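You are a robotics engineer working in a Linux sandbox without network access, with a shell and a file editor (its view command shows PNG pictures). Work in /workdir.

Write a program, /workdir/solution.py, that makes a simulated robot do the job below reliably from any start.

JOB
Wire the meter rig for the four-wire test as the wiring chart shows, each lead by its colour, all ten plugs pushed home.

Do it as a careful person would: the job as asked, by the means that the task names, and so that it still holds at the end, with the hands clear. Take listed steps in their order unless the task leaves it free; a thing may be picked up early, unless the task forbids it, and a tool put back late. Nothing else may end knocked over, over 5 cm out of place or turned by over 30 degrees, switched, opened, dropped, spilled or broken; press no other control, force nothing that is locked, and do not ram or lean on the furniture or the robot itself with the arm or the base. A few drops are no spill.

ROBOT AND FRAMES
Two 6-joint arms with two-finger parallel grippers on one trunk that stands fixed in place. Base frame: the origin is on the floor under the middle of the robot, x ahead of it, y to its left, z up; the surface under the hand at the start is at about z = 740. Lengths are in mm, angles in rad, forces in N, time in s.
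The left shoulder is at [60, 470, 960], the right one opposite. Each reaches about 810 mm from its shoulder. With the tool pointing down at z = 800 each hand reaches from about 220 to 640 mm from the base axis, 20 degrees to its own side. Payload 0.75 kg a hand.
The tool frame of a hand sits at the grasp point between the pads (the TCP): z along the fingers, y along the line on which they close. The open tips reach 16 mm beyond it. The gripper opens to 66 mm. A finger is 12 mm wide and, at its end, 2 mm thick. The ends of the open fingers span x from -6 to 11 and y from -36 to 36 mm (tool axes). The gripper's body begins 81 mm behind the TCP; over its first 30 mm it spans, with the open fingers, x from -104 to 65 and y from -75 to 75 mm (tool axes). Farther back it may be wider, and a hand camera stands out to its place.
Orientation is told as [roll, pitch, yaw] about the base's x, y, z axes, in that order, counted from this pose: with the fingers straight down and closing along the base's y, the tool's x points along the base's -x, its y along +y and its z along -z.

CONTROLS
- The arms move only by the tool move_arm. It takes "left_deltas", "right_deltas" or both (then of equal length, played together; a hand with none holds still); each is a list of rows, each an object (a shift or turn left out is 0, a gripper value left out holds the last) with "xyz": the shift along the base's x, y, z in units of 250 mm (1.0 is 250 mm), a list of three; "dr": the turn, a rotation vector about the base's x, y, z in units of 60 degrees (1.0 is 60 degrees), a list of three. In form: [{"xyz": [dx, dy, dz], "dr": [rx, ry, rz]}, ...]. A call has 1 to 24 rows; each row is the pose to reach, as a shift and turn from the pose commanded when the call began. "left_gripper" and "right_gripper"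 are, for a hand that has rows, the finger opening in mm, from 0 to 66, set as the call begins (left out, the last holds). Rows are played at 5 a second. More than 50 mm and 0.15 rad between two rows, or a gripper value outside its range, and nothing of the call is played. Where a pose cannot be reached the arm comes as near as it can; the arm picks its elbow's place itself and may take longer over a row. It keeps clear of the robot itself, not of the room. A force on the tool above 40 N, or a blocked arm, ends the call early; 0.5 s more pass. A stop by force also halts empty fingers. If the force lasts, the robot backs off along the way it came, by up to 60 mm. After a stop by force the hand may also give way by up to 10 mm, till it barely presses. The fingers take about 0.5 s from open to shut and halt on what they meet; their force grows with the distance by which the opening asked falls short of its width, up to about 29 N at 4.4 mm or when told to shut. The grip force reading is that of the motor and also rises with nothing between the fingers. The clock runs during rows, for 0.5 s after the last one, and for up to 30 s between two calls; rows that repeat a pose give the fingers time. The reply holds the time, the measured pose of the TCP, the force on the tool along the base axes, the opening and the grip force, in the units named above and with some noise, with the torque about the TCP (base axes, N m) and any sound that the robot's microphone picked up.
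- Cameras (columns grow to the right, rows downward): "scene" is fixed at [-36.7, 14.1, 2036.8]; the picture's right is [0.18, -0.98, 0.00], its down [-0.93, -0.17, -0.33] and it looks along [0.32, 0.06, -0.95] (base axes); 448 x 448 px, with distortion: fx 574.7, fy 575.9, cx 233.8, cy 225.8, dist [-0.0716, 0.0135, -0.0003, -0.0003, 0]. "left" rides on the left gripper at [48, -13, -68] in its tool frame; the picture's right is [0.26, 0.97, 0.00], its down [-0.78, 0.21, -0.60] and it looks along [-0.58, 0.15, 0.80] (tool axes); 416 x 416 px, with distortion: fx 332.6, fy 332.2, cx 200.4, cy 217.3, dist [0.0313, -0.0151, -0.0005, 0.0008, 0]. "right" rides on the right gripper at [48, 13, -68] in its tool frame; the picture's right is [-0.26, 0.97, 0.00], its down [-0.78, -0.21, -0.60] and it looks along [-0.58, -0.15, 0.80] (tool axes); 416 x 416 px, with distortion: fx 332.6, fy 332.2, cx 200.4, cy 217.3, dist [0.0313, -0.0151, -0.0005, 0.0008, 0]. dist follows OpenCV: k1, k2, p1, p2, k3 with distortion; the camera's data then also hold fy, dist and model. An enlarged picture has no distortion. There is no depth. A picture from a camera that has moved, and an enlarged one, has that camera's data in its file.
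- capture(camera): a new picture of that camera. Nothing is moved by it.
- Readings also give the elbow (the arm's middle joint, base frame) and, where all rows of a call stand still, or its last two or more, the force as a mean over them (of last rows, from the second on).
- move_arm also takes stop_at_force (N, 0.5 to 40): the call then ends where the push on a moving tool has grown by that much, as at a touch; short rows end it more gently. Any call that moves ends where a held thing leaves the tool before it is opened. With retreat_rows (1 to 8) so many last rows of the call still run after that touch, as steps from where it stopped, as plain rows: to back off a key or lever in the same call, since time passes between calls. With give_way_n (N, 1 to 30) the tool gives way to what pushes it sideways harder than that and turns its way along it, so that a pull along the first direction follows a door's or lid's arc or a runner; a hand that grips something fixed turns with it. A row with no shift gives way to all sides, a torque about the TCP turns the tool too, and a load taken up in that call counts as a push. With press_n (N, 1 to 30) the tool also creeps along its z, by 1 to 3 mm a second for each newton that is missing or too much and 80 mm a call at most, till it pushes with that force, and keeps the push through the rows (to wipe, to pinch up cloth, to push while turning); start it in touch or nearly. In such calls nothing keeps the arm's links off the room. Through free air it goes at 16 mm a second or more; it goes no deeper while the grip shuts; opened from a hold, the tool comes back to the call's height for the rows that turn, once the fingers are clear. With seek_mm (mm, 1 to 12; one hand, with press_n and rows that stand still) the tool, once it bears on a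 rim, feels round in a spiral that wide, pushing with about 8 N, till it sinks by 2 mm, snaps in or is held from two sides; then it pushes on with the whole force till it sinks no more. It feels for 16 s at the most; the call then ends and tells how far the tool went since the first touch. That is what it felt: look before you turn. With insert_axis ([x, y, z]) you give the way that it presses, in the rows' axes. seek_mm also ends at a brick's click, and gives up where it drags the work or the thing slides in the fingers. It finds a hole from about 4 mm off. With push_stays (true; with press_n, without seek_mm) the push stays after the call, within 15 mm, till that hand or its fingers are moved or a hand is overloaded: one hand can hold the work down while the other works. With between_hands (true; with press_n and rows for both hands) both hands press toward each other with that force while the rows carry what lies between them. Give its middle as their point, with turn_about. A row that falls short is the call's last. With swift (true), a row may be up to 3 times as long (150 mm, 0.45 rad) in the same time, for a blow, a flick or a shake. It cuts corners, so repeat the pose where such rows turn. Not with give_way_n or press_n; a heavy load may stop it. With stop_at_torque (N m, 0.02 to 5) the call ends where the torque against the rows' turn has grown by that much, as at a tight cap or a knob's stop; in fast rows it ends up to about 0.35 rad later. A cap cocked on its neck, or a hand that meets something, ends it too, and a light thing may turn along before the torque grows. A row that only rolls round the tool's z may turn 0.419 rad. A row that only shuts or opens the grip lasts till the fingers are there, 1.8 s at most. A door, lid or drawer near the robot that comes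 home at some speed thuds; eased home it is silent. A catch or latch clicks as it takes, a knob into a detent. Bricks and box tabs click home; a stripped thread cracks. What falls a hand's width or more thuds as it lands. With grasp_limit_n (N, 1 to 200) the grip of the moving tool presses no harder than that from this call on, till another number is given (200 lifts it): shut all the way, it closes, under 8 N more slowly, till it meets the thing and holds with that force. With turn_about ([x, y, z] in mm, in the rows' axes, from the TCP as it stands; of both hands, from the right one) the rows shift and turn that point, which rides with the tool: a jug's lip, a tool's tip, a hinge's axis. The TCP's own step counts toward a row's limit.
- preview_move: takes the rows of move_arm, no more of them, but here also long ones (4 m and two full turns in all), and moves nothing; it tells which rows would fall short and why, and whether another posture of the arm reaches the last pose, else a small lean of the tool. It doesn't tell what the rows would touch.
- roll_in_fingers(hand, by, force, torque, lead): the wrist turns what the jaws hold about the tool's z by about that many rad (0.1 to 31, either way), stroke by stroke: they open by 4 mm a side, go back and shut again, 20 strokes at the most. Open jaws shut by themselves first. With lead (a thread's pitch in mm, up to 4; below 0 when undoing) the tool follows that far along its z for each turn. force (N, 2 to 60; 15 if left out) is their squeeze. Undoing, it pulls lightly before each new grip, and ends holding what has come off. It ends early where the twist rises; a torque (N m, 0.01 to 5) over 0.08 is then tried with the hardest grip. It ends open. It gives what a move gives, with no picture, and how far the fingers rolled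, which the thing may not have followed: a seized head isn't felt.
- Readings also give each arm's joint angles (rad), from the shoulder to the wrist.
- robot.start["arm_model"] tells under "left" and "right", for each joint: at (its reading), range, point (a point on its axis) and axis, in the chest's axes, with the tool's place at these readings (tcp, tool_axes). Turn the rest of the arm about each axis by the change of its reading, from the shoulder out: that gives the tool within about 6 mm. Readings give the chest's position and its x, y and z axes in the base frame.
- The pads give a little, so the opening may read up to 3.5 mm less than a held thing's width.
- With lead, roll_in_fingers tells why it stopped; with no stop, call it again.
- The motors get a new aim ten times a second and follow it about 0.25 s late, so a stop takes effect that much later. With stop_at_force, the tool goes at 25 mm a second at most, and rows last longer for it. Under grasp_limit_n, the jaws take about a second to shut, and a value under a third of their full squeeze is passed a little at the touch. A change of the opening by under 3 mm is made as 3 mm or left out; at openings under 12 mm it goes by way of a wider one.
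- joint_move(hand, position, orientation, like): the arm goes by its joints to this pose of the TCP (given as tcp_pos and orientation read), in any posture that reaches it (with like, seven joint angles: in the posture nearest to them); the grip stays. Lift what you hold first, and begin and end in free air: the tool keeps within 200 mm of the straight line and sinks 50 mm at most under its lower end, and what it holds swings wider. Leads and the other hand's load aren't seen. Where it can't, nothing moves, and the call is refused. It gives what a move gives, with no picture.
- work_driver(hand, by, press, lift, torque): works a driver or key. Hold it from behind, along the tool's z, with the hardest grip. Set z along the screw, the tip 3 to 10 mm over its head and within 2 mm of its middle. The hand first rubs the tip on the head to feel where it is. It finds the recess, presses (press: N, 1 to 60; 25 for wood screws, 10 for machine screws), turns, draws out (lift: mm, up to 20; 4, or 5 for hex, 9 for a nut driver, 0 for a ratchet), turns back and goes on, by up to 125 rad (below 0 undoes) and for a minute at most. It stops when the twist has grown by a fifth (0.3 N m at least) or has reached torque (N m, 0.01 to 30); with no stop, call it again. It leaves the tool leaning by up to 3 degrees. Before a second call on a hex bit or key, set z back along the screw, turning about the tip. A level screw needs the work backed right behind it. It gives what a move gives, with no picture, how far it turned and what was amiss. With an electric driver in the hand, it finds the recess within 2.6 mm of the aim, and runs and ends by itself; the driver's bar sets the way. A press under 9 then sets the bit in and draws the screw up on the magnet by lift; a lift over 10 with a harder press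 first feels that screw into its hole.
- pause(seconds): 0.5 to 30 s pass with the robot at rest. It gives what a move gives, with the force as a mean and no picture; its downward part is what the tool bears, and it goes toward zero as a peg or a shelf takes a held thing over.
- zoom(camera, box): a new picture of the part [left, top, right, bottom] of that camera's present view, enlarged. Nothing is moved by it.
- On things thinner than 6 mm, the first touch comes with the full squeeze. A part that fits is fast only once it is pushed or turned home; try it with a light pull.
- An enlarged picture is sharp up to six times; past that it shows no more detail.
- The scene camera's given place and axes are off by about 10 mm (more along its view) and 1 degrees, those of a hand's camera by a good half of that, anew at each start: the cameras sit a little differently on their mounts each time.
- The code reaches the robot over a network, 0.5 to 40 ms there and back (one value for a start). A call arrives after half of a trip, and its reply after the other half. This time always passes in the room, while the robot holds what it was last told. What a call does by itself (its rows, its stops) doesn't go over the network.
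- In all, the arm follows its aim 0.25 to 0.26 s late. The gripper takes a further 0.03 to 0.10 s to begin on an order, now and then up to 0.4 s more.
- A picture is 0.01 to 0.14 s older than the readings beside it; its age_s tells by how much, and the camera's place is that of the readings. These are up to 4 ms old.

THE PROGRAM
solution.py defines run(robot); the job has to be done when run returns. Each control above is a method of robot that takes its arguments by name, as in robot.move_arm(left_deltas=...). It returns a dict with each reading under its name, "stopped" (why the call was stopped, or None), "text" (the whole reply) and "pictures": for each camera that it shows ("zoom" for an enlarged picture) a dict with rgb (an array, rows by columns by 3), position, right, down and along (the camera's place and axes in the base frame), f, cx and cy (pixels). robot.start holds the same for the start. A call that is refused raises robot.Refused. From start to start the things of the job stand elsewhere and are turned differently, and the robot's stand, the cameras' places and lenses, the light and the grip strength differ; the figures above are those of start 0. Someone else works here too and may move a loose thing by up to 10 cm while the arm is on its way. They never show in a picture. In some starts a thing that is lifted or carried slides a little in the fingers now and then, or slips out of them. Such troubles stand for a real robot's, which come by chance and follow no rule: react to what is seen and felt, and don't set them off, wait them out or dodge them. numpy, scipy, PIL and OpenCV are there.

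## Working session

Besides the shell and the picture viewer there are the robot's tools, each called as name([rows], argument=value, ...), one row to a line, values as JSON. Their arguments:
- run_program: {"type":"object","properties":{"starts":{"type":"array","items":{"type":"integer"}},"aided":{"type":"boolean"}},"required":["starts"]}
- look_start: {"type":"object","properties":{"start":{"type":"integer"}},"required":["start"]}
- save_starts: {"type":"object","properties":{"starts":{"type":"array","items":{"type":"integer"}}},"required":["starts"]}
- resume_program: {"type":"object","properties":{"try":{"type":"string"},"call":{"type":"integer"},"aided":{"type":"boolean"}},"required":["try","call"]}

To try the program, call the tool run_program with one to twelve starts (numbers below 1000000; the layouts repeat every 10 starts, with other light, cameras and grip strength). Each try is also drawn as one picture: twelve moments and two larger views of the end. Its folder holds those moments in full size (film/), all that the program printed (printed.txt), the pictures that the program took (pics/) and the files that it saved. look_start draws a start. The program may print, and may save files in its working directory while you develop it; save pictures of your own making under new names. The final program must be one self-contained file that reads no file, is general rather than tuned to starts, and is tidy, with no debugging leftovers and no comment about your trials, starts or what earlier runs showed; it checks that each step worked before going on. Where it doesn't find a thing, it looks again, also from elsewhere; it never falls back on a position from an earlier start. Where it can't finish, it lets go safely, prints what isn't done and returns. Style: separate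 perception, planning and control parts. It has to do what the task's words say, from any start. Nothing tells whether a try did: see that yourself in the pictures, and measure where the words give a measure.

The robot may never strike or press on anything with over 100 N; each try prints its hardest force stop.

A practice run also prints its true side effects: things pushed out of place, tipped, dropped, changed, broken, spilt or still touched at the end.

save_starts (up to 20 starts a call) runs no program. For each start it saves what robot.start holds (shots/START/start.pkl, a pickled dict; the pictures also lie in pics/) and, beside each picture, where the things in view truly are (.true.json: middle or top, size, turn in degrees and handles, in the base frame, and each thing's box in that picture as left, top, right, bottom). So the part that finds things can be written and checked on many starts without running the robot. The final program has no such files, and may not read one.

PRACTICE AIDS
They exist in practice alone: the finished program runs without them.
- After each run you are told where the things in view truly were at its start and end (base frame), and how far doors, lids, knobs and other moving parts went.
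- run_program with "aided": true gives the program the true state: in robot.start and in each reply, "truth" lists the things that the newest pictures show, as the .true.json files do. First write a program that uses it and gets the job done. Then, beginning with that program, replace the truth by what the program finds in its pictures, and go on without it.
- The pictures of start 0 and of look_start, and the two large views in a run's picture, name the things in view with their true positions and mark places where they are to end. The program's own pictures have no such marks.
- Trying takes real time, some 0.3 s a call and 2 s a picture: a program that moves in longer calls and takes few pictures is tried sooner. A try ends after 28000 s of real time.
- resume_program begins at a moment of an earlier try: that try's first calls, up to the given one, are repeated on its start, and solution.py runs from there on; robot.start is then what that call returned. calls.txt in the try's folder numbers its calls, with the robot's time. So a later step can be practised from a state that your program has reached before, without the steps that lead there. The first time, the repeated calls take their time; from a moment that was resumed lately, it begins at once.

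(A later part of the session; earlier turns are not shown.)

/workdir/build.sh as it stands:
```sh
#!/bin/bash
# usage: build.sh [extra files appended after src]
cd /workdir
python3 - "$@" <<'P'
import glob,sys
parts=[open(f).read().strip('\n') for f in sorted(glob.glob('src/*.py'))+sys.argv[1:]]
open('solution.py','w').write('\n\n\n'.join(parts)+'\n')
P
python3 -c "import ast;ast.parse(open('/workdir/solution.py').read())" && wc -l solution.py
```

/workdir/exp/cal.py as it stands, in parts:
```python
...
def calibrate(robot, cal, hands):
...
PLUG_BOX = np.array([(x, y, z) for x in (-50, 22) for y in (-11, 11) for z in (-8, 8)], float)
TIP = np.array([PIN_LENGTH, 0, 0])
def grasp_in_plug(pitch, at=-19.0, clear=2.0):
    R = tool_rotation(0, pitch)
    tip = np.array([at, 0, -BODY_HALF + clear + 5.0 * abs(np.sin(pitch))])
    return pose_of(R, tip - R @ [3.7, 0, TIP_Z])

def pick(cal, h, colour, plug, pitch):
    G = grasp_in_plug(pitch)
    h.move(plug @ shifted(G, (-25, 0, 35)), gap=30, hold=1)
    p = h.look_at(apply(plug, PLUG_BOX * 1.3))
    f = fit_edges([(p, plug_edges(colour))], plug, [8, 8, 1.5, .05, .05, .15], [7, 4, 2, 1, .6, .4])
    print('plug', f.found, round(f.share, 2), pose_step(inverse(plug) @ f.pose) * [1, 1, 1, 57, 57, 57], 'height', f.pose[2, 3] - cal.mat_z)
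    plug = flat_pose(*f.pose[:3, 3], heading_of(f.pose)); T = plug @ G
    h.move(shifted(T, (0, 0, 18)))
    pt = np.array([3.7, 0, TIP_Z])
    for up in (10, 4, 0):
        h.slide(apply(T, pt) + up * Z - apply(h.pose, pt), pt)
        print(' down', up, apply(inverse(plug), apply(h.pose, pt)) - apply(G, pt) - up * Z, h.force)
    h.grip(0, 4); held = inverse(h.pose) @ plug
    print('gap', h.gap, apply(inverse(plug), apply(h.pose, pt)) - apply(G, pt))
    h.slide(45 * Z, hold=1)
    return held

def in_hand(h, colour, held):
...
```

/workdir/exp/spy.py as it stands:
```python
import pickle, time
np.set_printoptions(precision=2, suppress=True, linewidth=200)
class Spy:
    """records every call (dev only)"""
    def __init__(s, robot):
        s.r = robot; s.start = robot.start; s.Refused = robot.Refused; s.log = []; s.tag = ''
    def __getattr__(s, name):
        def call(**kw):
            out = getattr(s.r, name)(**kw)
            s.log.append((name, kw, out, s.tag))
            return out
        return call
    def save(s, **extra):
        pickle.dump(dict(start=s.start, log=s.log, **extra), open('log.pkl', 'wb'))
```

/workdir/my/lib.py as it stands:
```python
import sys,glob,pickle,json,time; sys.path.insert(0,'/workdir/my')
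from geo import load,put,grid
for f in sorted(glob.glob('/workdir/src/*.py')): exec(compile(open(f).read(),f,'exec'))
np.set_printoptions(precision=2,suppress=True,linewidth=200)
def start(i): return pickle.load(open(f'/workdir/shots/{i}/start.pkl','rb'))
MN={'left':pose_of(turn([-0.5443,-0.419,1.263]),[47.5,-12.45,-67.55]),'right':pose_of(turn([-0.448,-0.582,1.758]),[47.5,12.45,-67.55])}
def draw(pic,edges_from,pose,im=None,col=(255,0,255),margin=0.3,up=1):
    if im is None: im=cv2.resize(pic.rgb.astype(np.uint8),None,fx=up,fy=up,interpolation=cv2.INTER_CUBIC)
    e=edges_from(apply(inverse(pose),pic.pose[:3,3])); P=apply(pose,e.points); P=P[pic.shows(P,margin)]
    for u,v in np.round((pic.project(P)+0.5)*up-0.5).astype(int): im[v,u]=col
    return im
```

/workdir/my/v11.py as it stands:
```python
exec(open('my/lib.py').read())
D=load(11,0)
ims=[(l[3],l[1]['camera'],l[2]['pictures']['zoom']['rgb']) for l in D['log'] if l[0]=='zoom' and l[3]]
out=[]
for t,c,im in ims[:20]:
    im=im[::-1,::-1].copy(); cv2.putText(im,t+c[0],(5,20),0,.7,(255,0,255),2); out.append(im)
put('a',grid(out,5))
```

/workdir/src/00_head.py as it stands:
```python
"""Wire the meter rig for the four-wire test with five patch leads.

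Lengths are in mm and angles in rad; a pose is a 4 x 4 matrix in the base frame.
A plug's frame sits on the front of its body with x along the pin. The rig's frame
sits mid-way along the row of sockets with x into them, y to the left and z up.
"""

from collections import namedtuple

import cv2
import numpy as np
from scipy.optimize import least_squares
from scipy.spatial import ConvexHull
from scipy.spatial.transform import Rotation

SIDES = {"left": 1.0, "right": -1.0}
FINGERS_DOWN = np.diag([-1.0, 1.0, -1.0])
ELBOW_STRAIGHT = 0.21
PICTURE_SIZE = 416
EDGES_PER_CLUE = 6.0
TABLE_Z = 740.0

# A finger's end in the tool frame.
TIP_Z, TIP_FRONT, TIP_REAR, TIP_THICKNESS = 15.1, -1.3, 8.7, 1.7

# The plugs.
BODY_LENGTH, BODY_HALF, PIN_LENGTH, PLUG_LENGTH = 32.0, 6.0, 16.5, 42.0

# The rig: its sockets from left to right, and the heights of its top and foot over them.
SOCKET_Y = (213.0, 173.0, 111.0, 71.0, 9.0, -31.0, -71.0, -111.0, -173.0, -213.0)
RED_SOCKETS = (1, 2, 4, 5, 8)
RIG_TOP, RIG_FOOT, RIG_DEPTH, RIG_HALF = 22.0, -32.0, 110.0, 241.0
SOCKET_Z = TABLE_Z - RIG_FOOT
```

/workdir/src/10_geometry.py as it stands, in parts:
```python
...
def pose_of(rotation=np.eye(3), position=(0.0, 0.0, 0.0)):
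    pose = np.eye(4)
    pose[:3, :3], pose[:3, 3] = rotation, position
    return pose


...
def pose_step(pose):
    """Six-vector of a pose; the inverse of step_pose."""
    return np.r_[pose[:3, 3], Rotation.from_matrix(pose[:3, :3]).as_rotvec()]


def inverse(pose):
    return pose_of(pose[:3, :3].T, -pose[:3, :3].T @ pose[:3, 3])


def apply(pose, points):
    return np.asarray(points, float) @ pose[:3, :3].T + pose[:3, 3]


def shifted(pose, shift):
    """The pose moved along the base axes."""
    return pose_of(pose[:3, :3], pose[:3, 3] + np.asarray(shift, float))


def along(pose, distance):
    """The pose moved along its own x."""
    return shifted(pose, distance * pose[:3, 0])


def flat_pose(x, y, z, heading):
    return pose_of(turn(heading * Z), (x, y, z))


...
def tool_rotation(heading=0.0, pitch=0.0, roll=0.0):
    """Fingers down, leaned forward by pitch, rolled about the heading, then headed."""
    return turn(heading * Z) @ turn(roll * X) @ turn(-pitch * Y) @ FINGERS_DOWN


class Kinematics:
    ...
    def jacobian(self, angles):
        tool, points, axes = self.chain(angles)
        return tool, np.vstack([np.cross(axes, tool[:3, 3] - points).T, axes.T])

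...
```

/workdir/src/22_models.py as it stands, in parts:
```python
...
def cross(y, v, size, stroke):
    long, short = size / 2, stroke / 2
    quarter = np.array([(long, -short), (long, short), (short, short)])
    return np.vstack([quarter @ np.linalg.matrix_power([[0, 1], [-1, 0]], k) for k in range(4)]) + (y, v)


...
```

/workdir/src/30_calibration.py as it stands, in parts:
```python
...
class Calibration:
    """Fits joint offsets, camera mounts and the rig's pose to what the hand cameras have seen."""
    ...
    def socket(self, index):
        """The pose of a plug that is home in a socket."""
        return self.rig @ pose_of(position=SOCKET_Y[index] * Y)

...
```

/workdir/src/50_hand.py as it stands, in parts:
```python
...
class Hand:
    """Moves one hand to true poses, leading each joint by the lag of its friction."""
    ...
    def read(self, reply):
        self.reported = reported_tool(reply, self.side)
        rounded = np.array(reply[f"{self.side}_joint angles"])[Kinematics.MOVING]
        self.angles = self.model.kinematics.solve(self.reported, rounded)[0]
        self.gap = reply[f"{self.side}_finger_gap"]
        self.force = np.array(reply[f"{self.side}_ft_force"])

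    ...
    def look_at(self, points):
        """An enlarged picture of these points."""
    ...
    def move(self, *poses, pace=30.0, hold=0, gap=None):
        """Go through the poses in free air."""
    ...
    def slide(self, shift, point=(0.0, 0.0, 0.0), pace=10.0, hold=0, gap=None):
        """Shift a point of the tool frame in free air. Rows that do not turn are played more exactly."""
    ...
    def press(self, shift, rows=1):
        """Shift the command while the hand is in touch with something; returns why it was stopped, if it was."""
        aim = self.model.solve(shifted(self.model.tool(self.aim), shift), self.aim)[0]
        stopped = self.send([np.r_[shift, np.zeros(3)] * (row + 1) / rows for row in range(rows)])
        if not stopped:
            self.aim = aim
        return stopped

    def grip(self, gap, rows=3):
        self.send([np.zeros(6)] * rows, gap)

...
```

```bash
cd /workdir && sed -i 's/RIG_TOP, RIG_FOOT, RIG_DEPTH, RIG_HALF = 22.0, -32.0/RIG_TOP, RIG_FOOT, RIG_DEPTH, RIG_HALF = 22.0, -34.0/' src/00_head.py && python3 - <<'E'
s=open('/workdir/exp/cal.py').read()
s=s.replace("def grasp_in_plug(pitch, at=-19.0, clear=2.0):","def grasp_in_plug(pitch, at=-19.0, clear=2.5):")
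s=s.replace("[8, 8, 1.5, .05, .05, .15]","[8, 8, 0.3, .02, .02, .15]")
s+='''
STIFF = np.array([95., 330., 340., 90., 150., 50.])
def lean_of(h, axis, pt):
    tool, J = h.model.kinematics.jacobian(h.angles + h.model.offsets)
    Jp = J[:3] + np.cross(J[3:].T, tool[:3, :3] @ pt).T
    c = Jp @ (Jp.T @ axis / STIFF) / 1000
    return c

def observe(o, S, colour, guess):
    p = o.look_at(apply(S, PLUG_BOX * 1.3 - [10, 0, 0]))
    return p
'''
open('/workdir/exp/cal.py','w').write(s)
E
cat > exp/e10.py <<'E'
def run(robot):
    robot = Spy(robot)
    cal = Calibration(robot.start)
    hands = {s: Hand(robot, s, cal.arms[s]) for s in SIDES}
    try:
        calibrate(robot, cal, hands)
        h, o = hands['left'], hands['right']
        o.move(pose_of(tool_rotation(1.35, 0.7), (430, -30, 800)), hold=1)
        for colour, c, hd, sock, pitch, at in [('black', (425, 201), -21, 0, 18, -19), ('green', (432, 289), 13, 1, 10, -22), ('black', (404, 141), -30, 2, 25, -16)]:
            plug = along(flat_pose(*c, cal.mat_z + 6, np.radians(hd)), 13.5)
            robot.tag = 'pick'
            held = pick(cal, h, colour, plug, np.radians(pitch))
            held = in_hand(h, colour, held)
            S = cal.socket(sock)
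            h.move(shifted(along(S, -55), (0, 0, 15)) @ inverse(held), along(S, -46) @ inverse(held), hold=1)
            robot.tag = f'ins{sock}'
            held = in_hand(h, colour, held); pt = apply(held, TIP); pinch = apply(held, (-19, 0, 0))
            h.move(along(S, -36) @ inverse(held))
            def state(txt):
                P = inverse(S) @ h.pose @ held
                print(txt, 'front', apply(P, (0, 0, 0)).round(1), 'pinch', apply(P, (-19, 0, 0))[1:].round(1), 'rot', np.degrees(pose_step(P)[3:]).round(1), 'f', h.force, [x for x in h.reply['text'].split('\n') if 'sound' in x or 'click' in x or 'heard' in x])
            for x in (-13, -7, -2):
                h.slide(apply(S, (x, 0, 0)) - apply(h.pose, pt), pt); state(f' {x}')
            c = S[:3, :3].T @ lean_of(h, S[:3, 0], pinch); print('compliance', c); lean = c / c[0]
            e0 = apply(inverse(S) @ h.pose, pinch); cmd = np.zeros(3); trim = np.zeros(3)
            for k in range(22):
                e = apply(inverse(S) @ h.pose, pinch)
                lead = cmd[0] - (e[0] - e0[0])
                if lead * 1 / c[0] > 24: break
                trim[1:] -= 0.6 * e[1:]
                new = np.r_[cmd[0] + 2, (lean * (max(lead, 0) + 1))[1:]] + trim
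                st = h.press(S[:3, :3] @ (new - cmd)); cmd = new; state(f' lead {lead:.1f} cmd {cmd.round(1)}')
                if st: print(st[:60]); break
            observe(o, S, colour, None)
            print([(t['centre'], t['yaw'], t['tilt']) for t in robot.log[-1][2]['truth'] if t['name'] == colour + ' plug'])
            if not st:
                h.press(-S[:3, :3] @ (lean * lead))
            h.grip(26); observe(o, S, colour, None)
            h.aim = h.angles.copy()
            h.move(shifted(h.pose, (-10, 0, 50)), hold=1)
            h.look_at(apply(S, PLUG_BOX * 1.3)); observe(o, S, colour, None)
            print([(t['centre'], t['yaw'], t['tilt']) for t in robot.log[-1][2]['truth'] if t['name'] == colour + ' plug'])
    finally:
        robot.save(cal=(cal.rig, {s: (a.offsets, a.mount, a.told_mount) for s, a in cal.arms.items()}))
E
./build.sh exp/spy.py exp/cal.py exp/e10.py
```

```text
948 solution.py
```

run_program(starts=[0], aided=true)

```text
start 0: the program ran to its end; ended at 171 s after 249 calls; force stops 0; side effects: none; picture: runs/012_start0/film.png
truly, at the start (base frame, mm): black patch lead middle [307.0, 218.0, 744.0]; black plug middle [428.0, 198.0, 746.0], turned -111.0 degrees; black plug middle [406.0, 139.0, 746.0], turned -116.0 degrees; red patch lead middle [290.0, -97.0, 743.0]; red plug middle [404.0, -46.0, 746.0], turned -79.0 degrees; red plug middle [415.0, -107.0, 746.0], turned -84.0 degrees; yellow patch lead middle [353.0, -165.0, 742.0]; yellow plug middle [478.0, -171.0, 746.0], turned -108.0 degrees; yellow plug middle [459.0, -232.0, 746.0], turned -108.0 degrees; green patch lead middle [310.0, 281.0, 742.0]; green plug middle [416.0, 347.0, 746.0], turned -72.0 degrees; green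 plug middle [435.0, 286.0, 746.0], turned -77.0 degrees; blue patch lead middle [309.0, 12.0, 742.0]; blue plug middle [409.0, 88.0, 746.0], turned -67.0 degrees; blue plug middle [433.0, 29.0, 746.0], turned -67.0 degrees
truly, at the end (base frame, mm): black patch lead middle [360.0, 200.0, 749.0]; black plug middle [502.0, 265.0, 774.0], turned -90.0 degrees; black plug middle [438.0, 112.0, 747.0], turned -99.0 degrees; red patch lead middle [290.0, -97.0, 743.0]; red plug middle [404.0, -46.0, 746.0], turned -79.0 degrees; yellow patch lead middle [353.0, -165.0, 742.0]; green patch lead middle [350.0, 262.0, 749.0]; green plug middle [420.0, 351.0, 747.0], turned -75.0 degrees; green plug middle [502.0, 225.0, 774.0], turned -90.0 degrees; blue patch lead middle [309.0, 12.0, 742.0]; blue plug middle [409.0, 88.0, 746.0], turned -67.0 degrees; blue plug middle [433.0, 29.0, 746.0], turned -67.0 degrees; wiring chart middle [750.0, -16.0, 873.0], turned -96.0 degrees
2.  -0.6] f [-6.9  6.2  5.9] []
 lead 0.1 cmd [ 6.  -0.3  1.5] front [-13.   -0.3   0.6] pinch [-0.1 -0.1] rot [ 0.8 -2.  -0.6] f [-7.   6.3  5.9] []
 lead 0.2 cmd [ 8.  -0.1  1.6] front [-10.7   0.    0.5] pinch [ 0.2 -0.2] rot [ 0.8 -2.  -0.6] f [-6.7  6.   4.3] []
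 lead -0.2 cmd [10.  -0.5  1.6] front [-9.2 -0.   0.6] pinch [ 0.2 -0. ] rot [ 0.8 -2.  -0.6] f [-6.4  6.7  4.9] []
 lead 0.4 cmd [12.  -0.2  1.8] front [-6.7  0.1  0.4] pinch [ 0.3 -0.2] rot [ 0.8 -1.9 -0.5] f [-6.3  6.4  6.4] []
 lead -0.1 cmd [14.  -0.7  1.8] front [-5.4 -1.   0.2] pinch [-0.8 -0.5] rot [ 0.9 -1.9 -0.6] f [-6.4  7.6  4.8] []
 lead 0.6 cmd [16.   0.2  2.3] front [-3.   0.4  0.4] pinch [ 0.6 -0.2] rot [ 0.9 -1.9 -0.5] f [-6.3  6.1  5.3] []
 lead 0.2 cmd [18.  -0.5  2.2] front [-0.9 -0.4  0.2] pinch [-0.1 -0.4] rot [ 0.9 -1.8 -0.6] f [-6.7  7.1  5.4] []
 lead 0.1 cmd [20.  -0.4  2.5] front [ 0.5 -0.3  0.7] pinch [-0.1  0.1] rot [ 0.9 -1.8 -0.5] f [-6.5  7.   4.9] []
 lead 0.7 cmd [22.   0.1  2.6] front [2.6 1.  0.2] pinch [ 1.1 -0.4] rot [ 0.8 -1.8 -0.4] f [-7.4  6.7  5.4] []
 lead 0.6 cmd [24.  -0.7  2.8] front [ 5.  -0.   0.9] pinch [0.1 0.3] rot [ 1.  -1.8 -0.6] f [-6.5  6.8  5.6] []
 lead 0.1 cmd [26.  -1.1  2.5] front [ 6.4 -0.1  0.5] pinch [ 0.1 -0. ] rot [ 0.9 -1.8 -0.6] f [-7.   7.4  4.8] []
 lead 0.7 cmd [28.  -0.7  2.7] front [ 8.8 -0.5  0.7] pinch [-0.3  0.1] rot [ 0.9 -1.8 -0.5] f [-6.8  7.1  5.2] []
 lead 0.4 cmd [30.  -0.8  2.5] front [10.9 -0.3  0.3] pinch [-0.1 -0.2] rot [ 0.8 -1.7 -0.5] f [-7.2  6.   4.8] []
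 lead 0.3 cmd [32.  -0.8  2.6] front [11.1 -0.4  0.4] pinch [-0.3 -0.2] rot [ 1.  -1.7 -0.5] f [-10.8   8.5   7.2] []
 lead 2.1 cmd [34.   0.8  3.4] front [11.2 -0.5  0.4] pinch [-0.3 -0.2] rot [ 0.9 -1.7 -0.5] f [-12.2   9.1   7.5] []
 lead 4.0 cmd [36.   2.6  4.1] front [11.2 -0.7  0.1] pinch [-0.5 -0.4] rot [ 1.  -1.6 -0.6] f [-9.9  4.2  7.8] []
 lead 6.0 cmd [38.   4.6  5.1] front [11.4 -1.  -0.1] pinch [-0.7 -0.6] rot [ 1.  -1.4 -0.9] f [-13.1   4.8   7.7] []
 lead 7.8 cmd [40.   6.5  6.1] front [11.5 -1.4 -0.4] pinch [-1.  -0.8] rot [ 1.  -1.3 -1.2] f [-11.    2.2   4.8] []
 lead 9.7 cmd [42.   8.7  7.3] front [11.6 -1.6 -0.7] pinch [-1.1 -1.1] rot [ 1.1 -1.3 -1.5] f [-11.6   1.2   4.9] []
 lead 11.6 cmd [44.  10.9  8.7] front [11.5 -1.8 -0.9] pinch [-1.2 -1.2] rot [ 1.3 -1.1 -1.8] f [-13.3   1.4   3.5] []
[([502.0, 265.0, 774.0], -90.0, 91), ([438.0, 112.0, 747.0], -99.0, 90)]
[([502.0, 265.0, 774.0], -90.0, 91), ([438.0, 112.0, 747.0], -99.0, 90)]
```

```bash
cd /workdir && cat runs/012_start0/printed.txt | cut -c1-150 | sed -n 7,62p; sed -i 's/load(11,0)/load(int(sys.argv[1]),0)/' my/v11.py; python3 my/v11.py 12
```

```text
plug 161 0.83 [-1.91  0.15 -0.28  1.55 -0.54  0.81] height 5.71523887683702
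 down 10 [1.89 0.25 1.24] [-3.9  4.   4.6]
 down 4 [1.21 0.63 0.74] [1.6 0.1 5.5]
 down 0 [0.17 0.12 0.16] [ 1.9 -1.5  5.8]
gap 10.8 [ 0.03  0.01 -0.36]
in hand 114 0.87 [ 0.25  0.1   0.07  0.29 -0.32 -0.33] tip [0.25 0.01 0.17] sd [0.23 0.13 0.16]
in hand 123 0.95 [ 0.45  0.27 -0.41  1.97 -0.85 -0.43] tip [ 0.45  0.14 -0.17] sd [0.24 0.1  0.16]
 -13 front [-29.2  -1.    0.3] pinch [-0.9  0.3] rot [-0.7  0.  -0. ] f [-9.1  4.2  2.8] []
 -7 front [-24.   -0.6  -0.3] pinch [-0.6 -0.3] rot [-0.7  0.1 -0.1] f [-9.7  4.4  1.7] []
 -2 front [-18.6   0.1   0.2] pinch [0.1 0.3] rot [-0.7  0.2  0. ] f [-9.3  5.   1.6] []
compliance [1.12 0.53 0.57]
 lead 0.0 cmd [2.  0.4 0.3] front [-16.  -0.   0.] pinch [0.  0.1] rot [-0.7  0.1 -0.1] f [-9.3  5.1  2.2] []
 lead -0.6 cmd [4.  0.4 0.3] front [-13.7   0.3  -0.2] pinch [ 0.4 -0.1] rot [-0.8  0.1 -0.1] f [-9.8  5.2  2.1] []
 lead -0.9 cmd [6.  0.2 0.4] front [-12.4  -0.4  -0.4] pinch [-0.4 -0.3] rot [-0.8  0.2 -0.1] f [-10.5   4.2   1.5] []
 lead -0.2 cmd [8.  0.4 0.6] front [-11.4  -0.2  -0.5] pinch [-0.1 -0.4] rot [-0.8  0.4 -0.1] f [-10.4   6.1   3. ] []
 lead 0.9 cmd [10.   0.9  1.2] front [-10.7  -0.2  -0.5] pinch [-0.2 -0.3] rot [-0.7  0.5  0. ] f [-11.7   6.6   2.3] []
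 lead 2.1 cmd [12.   1.7  2.1] front [-9.9 -0.2 -0.4] pinch [-0.2 -0.2] rot [-0.6  0.7 -0.1] f [-13.1   7.2   3.1] []
 lead 3.3 cmd [14.   2.3  2.8] front [-9.7 -0.2 -0.4] pinch [-0.1 -0.1] rot [-0.6  1.  -0.3] f [-14.8   5.3   3.4] []
 lead 5.2 cmd [16.   3.2  3.8] front [-9.1 -0.1 -0.2] pinch [-0.   0.1] rot [-0.5  1.1 -0.3] f [-16.1   6.7   3.6] []
 lead 6.5 cmd [18.   3.9  4.4] front [-7.6  0.1 -0.2] pinch [0.4 0.1] rot [-0.4  1.1 -0.7] f [-13.3   5.1   1.9] []
 lead 7.1 cmd [20.   3.9  4.6] front [-5.6 -0.2 -0.3] pinch [0.  0.1] rot [-0.6  1.2 -0.7] f [-16.6   6.2   2.5] []
 lead 7.0 cmd [22.   3.9  4.4] front [-5.5 -0.1 -0.3] pinch [0.1 0.2] rot [-0.5  1.4 -0.6] f [-16.8   6.8   5.3] []
 lead 9.0 cmd [24.   4.8  5.4] front [-5.4 -0.2 -0.2] pinch [0.  0.3] rot [-0.5  1.6 -0.6] f [-19.8   6.1   5.8] []
 lead 10.8 cmd [26.   5.6  6.1] front [-4.7 -0.2 -0.5] pinch [0.  0.1] rot [-0.5  1.9 -0.6] f [-21.1   8.1   4.3] []
 lead 12.2 cmd [28.   6.3  6.8] front [-4.3 -0.3 -0.4] pinch [-0.1  0.2] rot [-0.4  2.  -0.7] f [-24.8   7.9   7.7] []
 lead 13.7 cmd [30.   7.   7.4] front [-4.1 -0.3 -0.5] pinch [-0.1  0.2] rot [-0.3  2.3 -0.6] f [-25.8   9.4   5.9] []
 lead 15.6 cmd [32.   8.   8.2] front [-3.4 -0.3 -0.9] pinch [-0.1 -0. ] rot [-0.3  2.5 -0.7] f [-26.6   8.2   6.6] []
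 lead 16.8 cmd [34.   8.6  8.9] front [-2.9 -0.4 -1. ] pinch [-0.  -0.1] rot [-0.2  2.8 -0.9] f [-27.7   9.1   7.1] []
 lead 18.4 cmd [36.   9.4  9.7] front [-2.6 -0.4 -1.2] pinch [-0.1 -0.2] rot [-0.2  3.  -0.9] f [-30.2   9.6   6.9] []
 lead 20.0 cmd [38.  10.2 10.7] front [-2.4 -0.3 -1.5] pinch [ 0.  -0.5] rot [-0.2  3.2 -1.1] f [-30.9   9.5   5.4] []
 lead 21.8 cmd [40.  11.  11.9] front [ 1.6 -0.1 -1.4] pinch [ 0.3 -0.4] rot [-0.1  3.  -1.4] f [-26.9   8.    3.3] ['heard: snap']
 lead 19.8 cmd [42.   9.9 11.1] front [ 1.7 -0.1 -1.5] pinch [ 0.3 -0.4] rot [-0.1  3.3 -1.2] f [-30.    9.2   5.5] []
 lead 21.7 cmd [44.  10.6 12.3] front [ 1.7 -0.1 -1.6] pinch [ 0.3 -0.4] rot [-0.   3.6 -1.2] f [-31.6   8.8   4.5] []
[([502.0, 265.0, 775.0], -90.0, 89), ([407.0, 138.0, 747.0], -122.0, 90)]
[([502.0, 265.0, 774.0], -90.0, 91), ([407.0, 138.0, 747.0], -122.0, 90)]
plug 241 0.87 [-1.61  1.86 -0.1   0.65 -0.23  0.61] height 5.901200439625086
 down 10 [-0.3   0.02  0.89] [-7.5  3.7  4.9]
 down 4 [ 1.5  -0.78  0.69] [-6.7  3.7  5.7]
 down 0 [ 2.21 -1.56  1.62] [ 2.9 -1.8  6.7]
gap 11.2 [ 2.54 -2.17  1.6 ]
in hand 140 0.93 [ 1.26  0.04  2.79  1.25 -3.59 -0.55] tip [ 1.22 -0.13  3.83] sd [0.13 0.08 0.17]
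in hand 132 0.87 [-0.1   0.04  0.19  1.29 -0.08 -0.49] tip [-0.1  -0.1   0.21] sd [0.13 0.08 0.17]
 -13 front [-28.7   0.4   0.1] pinch [0.4 0.1] rot [-0.3 -0.   0. ] f [-10.2   6.6   1.6] []
 -7 front [-24.2  -0.7  -0.2] pinch [-0.6 -0.2] rot [-0.3 -0.  -0.1] f [-11.3   7.4   2.5] []
 -2 front [-18.4  -0.3  -0.1] pinch [-0.2 -0.1] rot [-0.3 -0.  -0.2] f [-11.1   5.8   2.3] []
compliance [1.33 0.79 0.5 ]
 lead 0.0 cmd [2.  0.7 0.4] front [-16.3   0.6   0. ] pinch [0.6 0. ] rot [-0.3  0.  -0.1] f [-10.7   6.5   2.5] []
 lead -0.1 cmd [4.  0.4 0.4] front [-14.2  -0.    0.7] pinch [-0.   0.7] rot [-0.3  0.1 -0.1] f [-10.7   6.6   2.2] []
 lead -0.3 cmd [ 6.   0.4 -0. ] front [-12.6  -0.    0. ] pinch [0.1 0. ] rot [-0.4  0.  -0.2] f [-12.2   6.1   2.5] []
 lead 0.2 cmd [8.  0.5 0.1] front [-11.9  -0.4  -0.2] pinch [-0.3 -0.2] rot [-0.3  0.1 -0.2] f [-12.2   6.8   2.1] []
 lead 1.5 cmd [10.   1.4  0.6] front [-11.5  -0.4  -0.2] pinch [-0.3 -0.1] rot [-0.2  0.1 -0.3] f [-13.2   6.7   3.1] []
 lead 3.1 cmd [12.   2.6  1.3] front [-11.1  -0.3  -0. ] pinch [-0.1  0.1] rot [-0.2  0.3 -0.6] f [-14.1   7.6   2.5] []
 lead 4.6 cmd [14.   3.6  1.8] front [-10.4  -0.5  -0. ] pinch [-0.3  0.1] rot [-0.1  0.4 -0.7] f [-15.4   7.    4. ] []
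 lead 6.0 cmd [16.   4.5  2.3] front [-10.   -0.5   0.1] pinch [-0.2  0.3] rot [ 0.   0.6 -0.9] f [-16.6   7.4   3.8] []
 lead 7.6 cmd [18.   5.6  2.8] front [-7.2 -0.1  0.2] pinch [0.2 0.3] rot [ 0.1  0.5 -1. ] f [-13.    6.1   2.6] []
 lead 6.8 cmd [20.   5.   2.2] front [-5.8 -0.2 -0.1] pinch [0.2 0. ] rot [ 0.1  0.5 -1.1] f [-16.5   6.7   3.4] []
```

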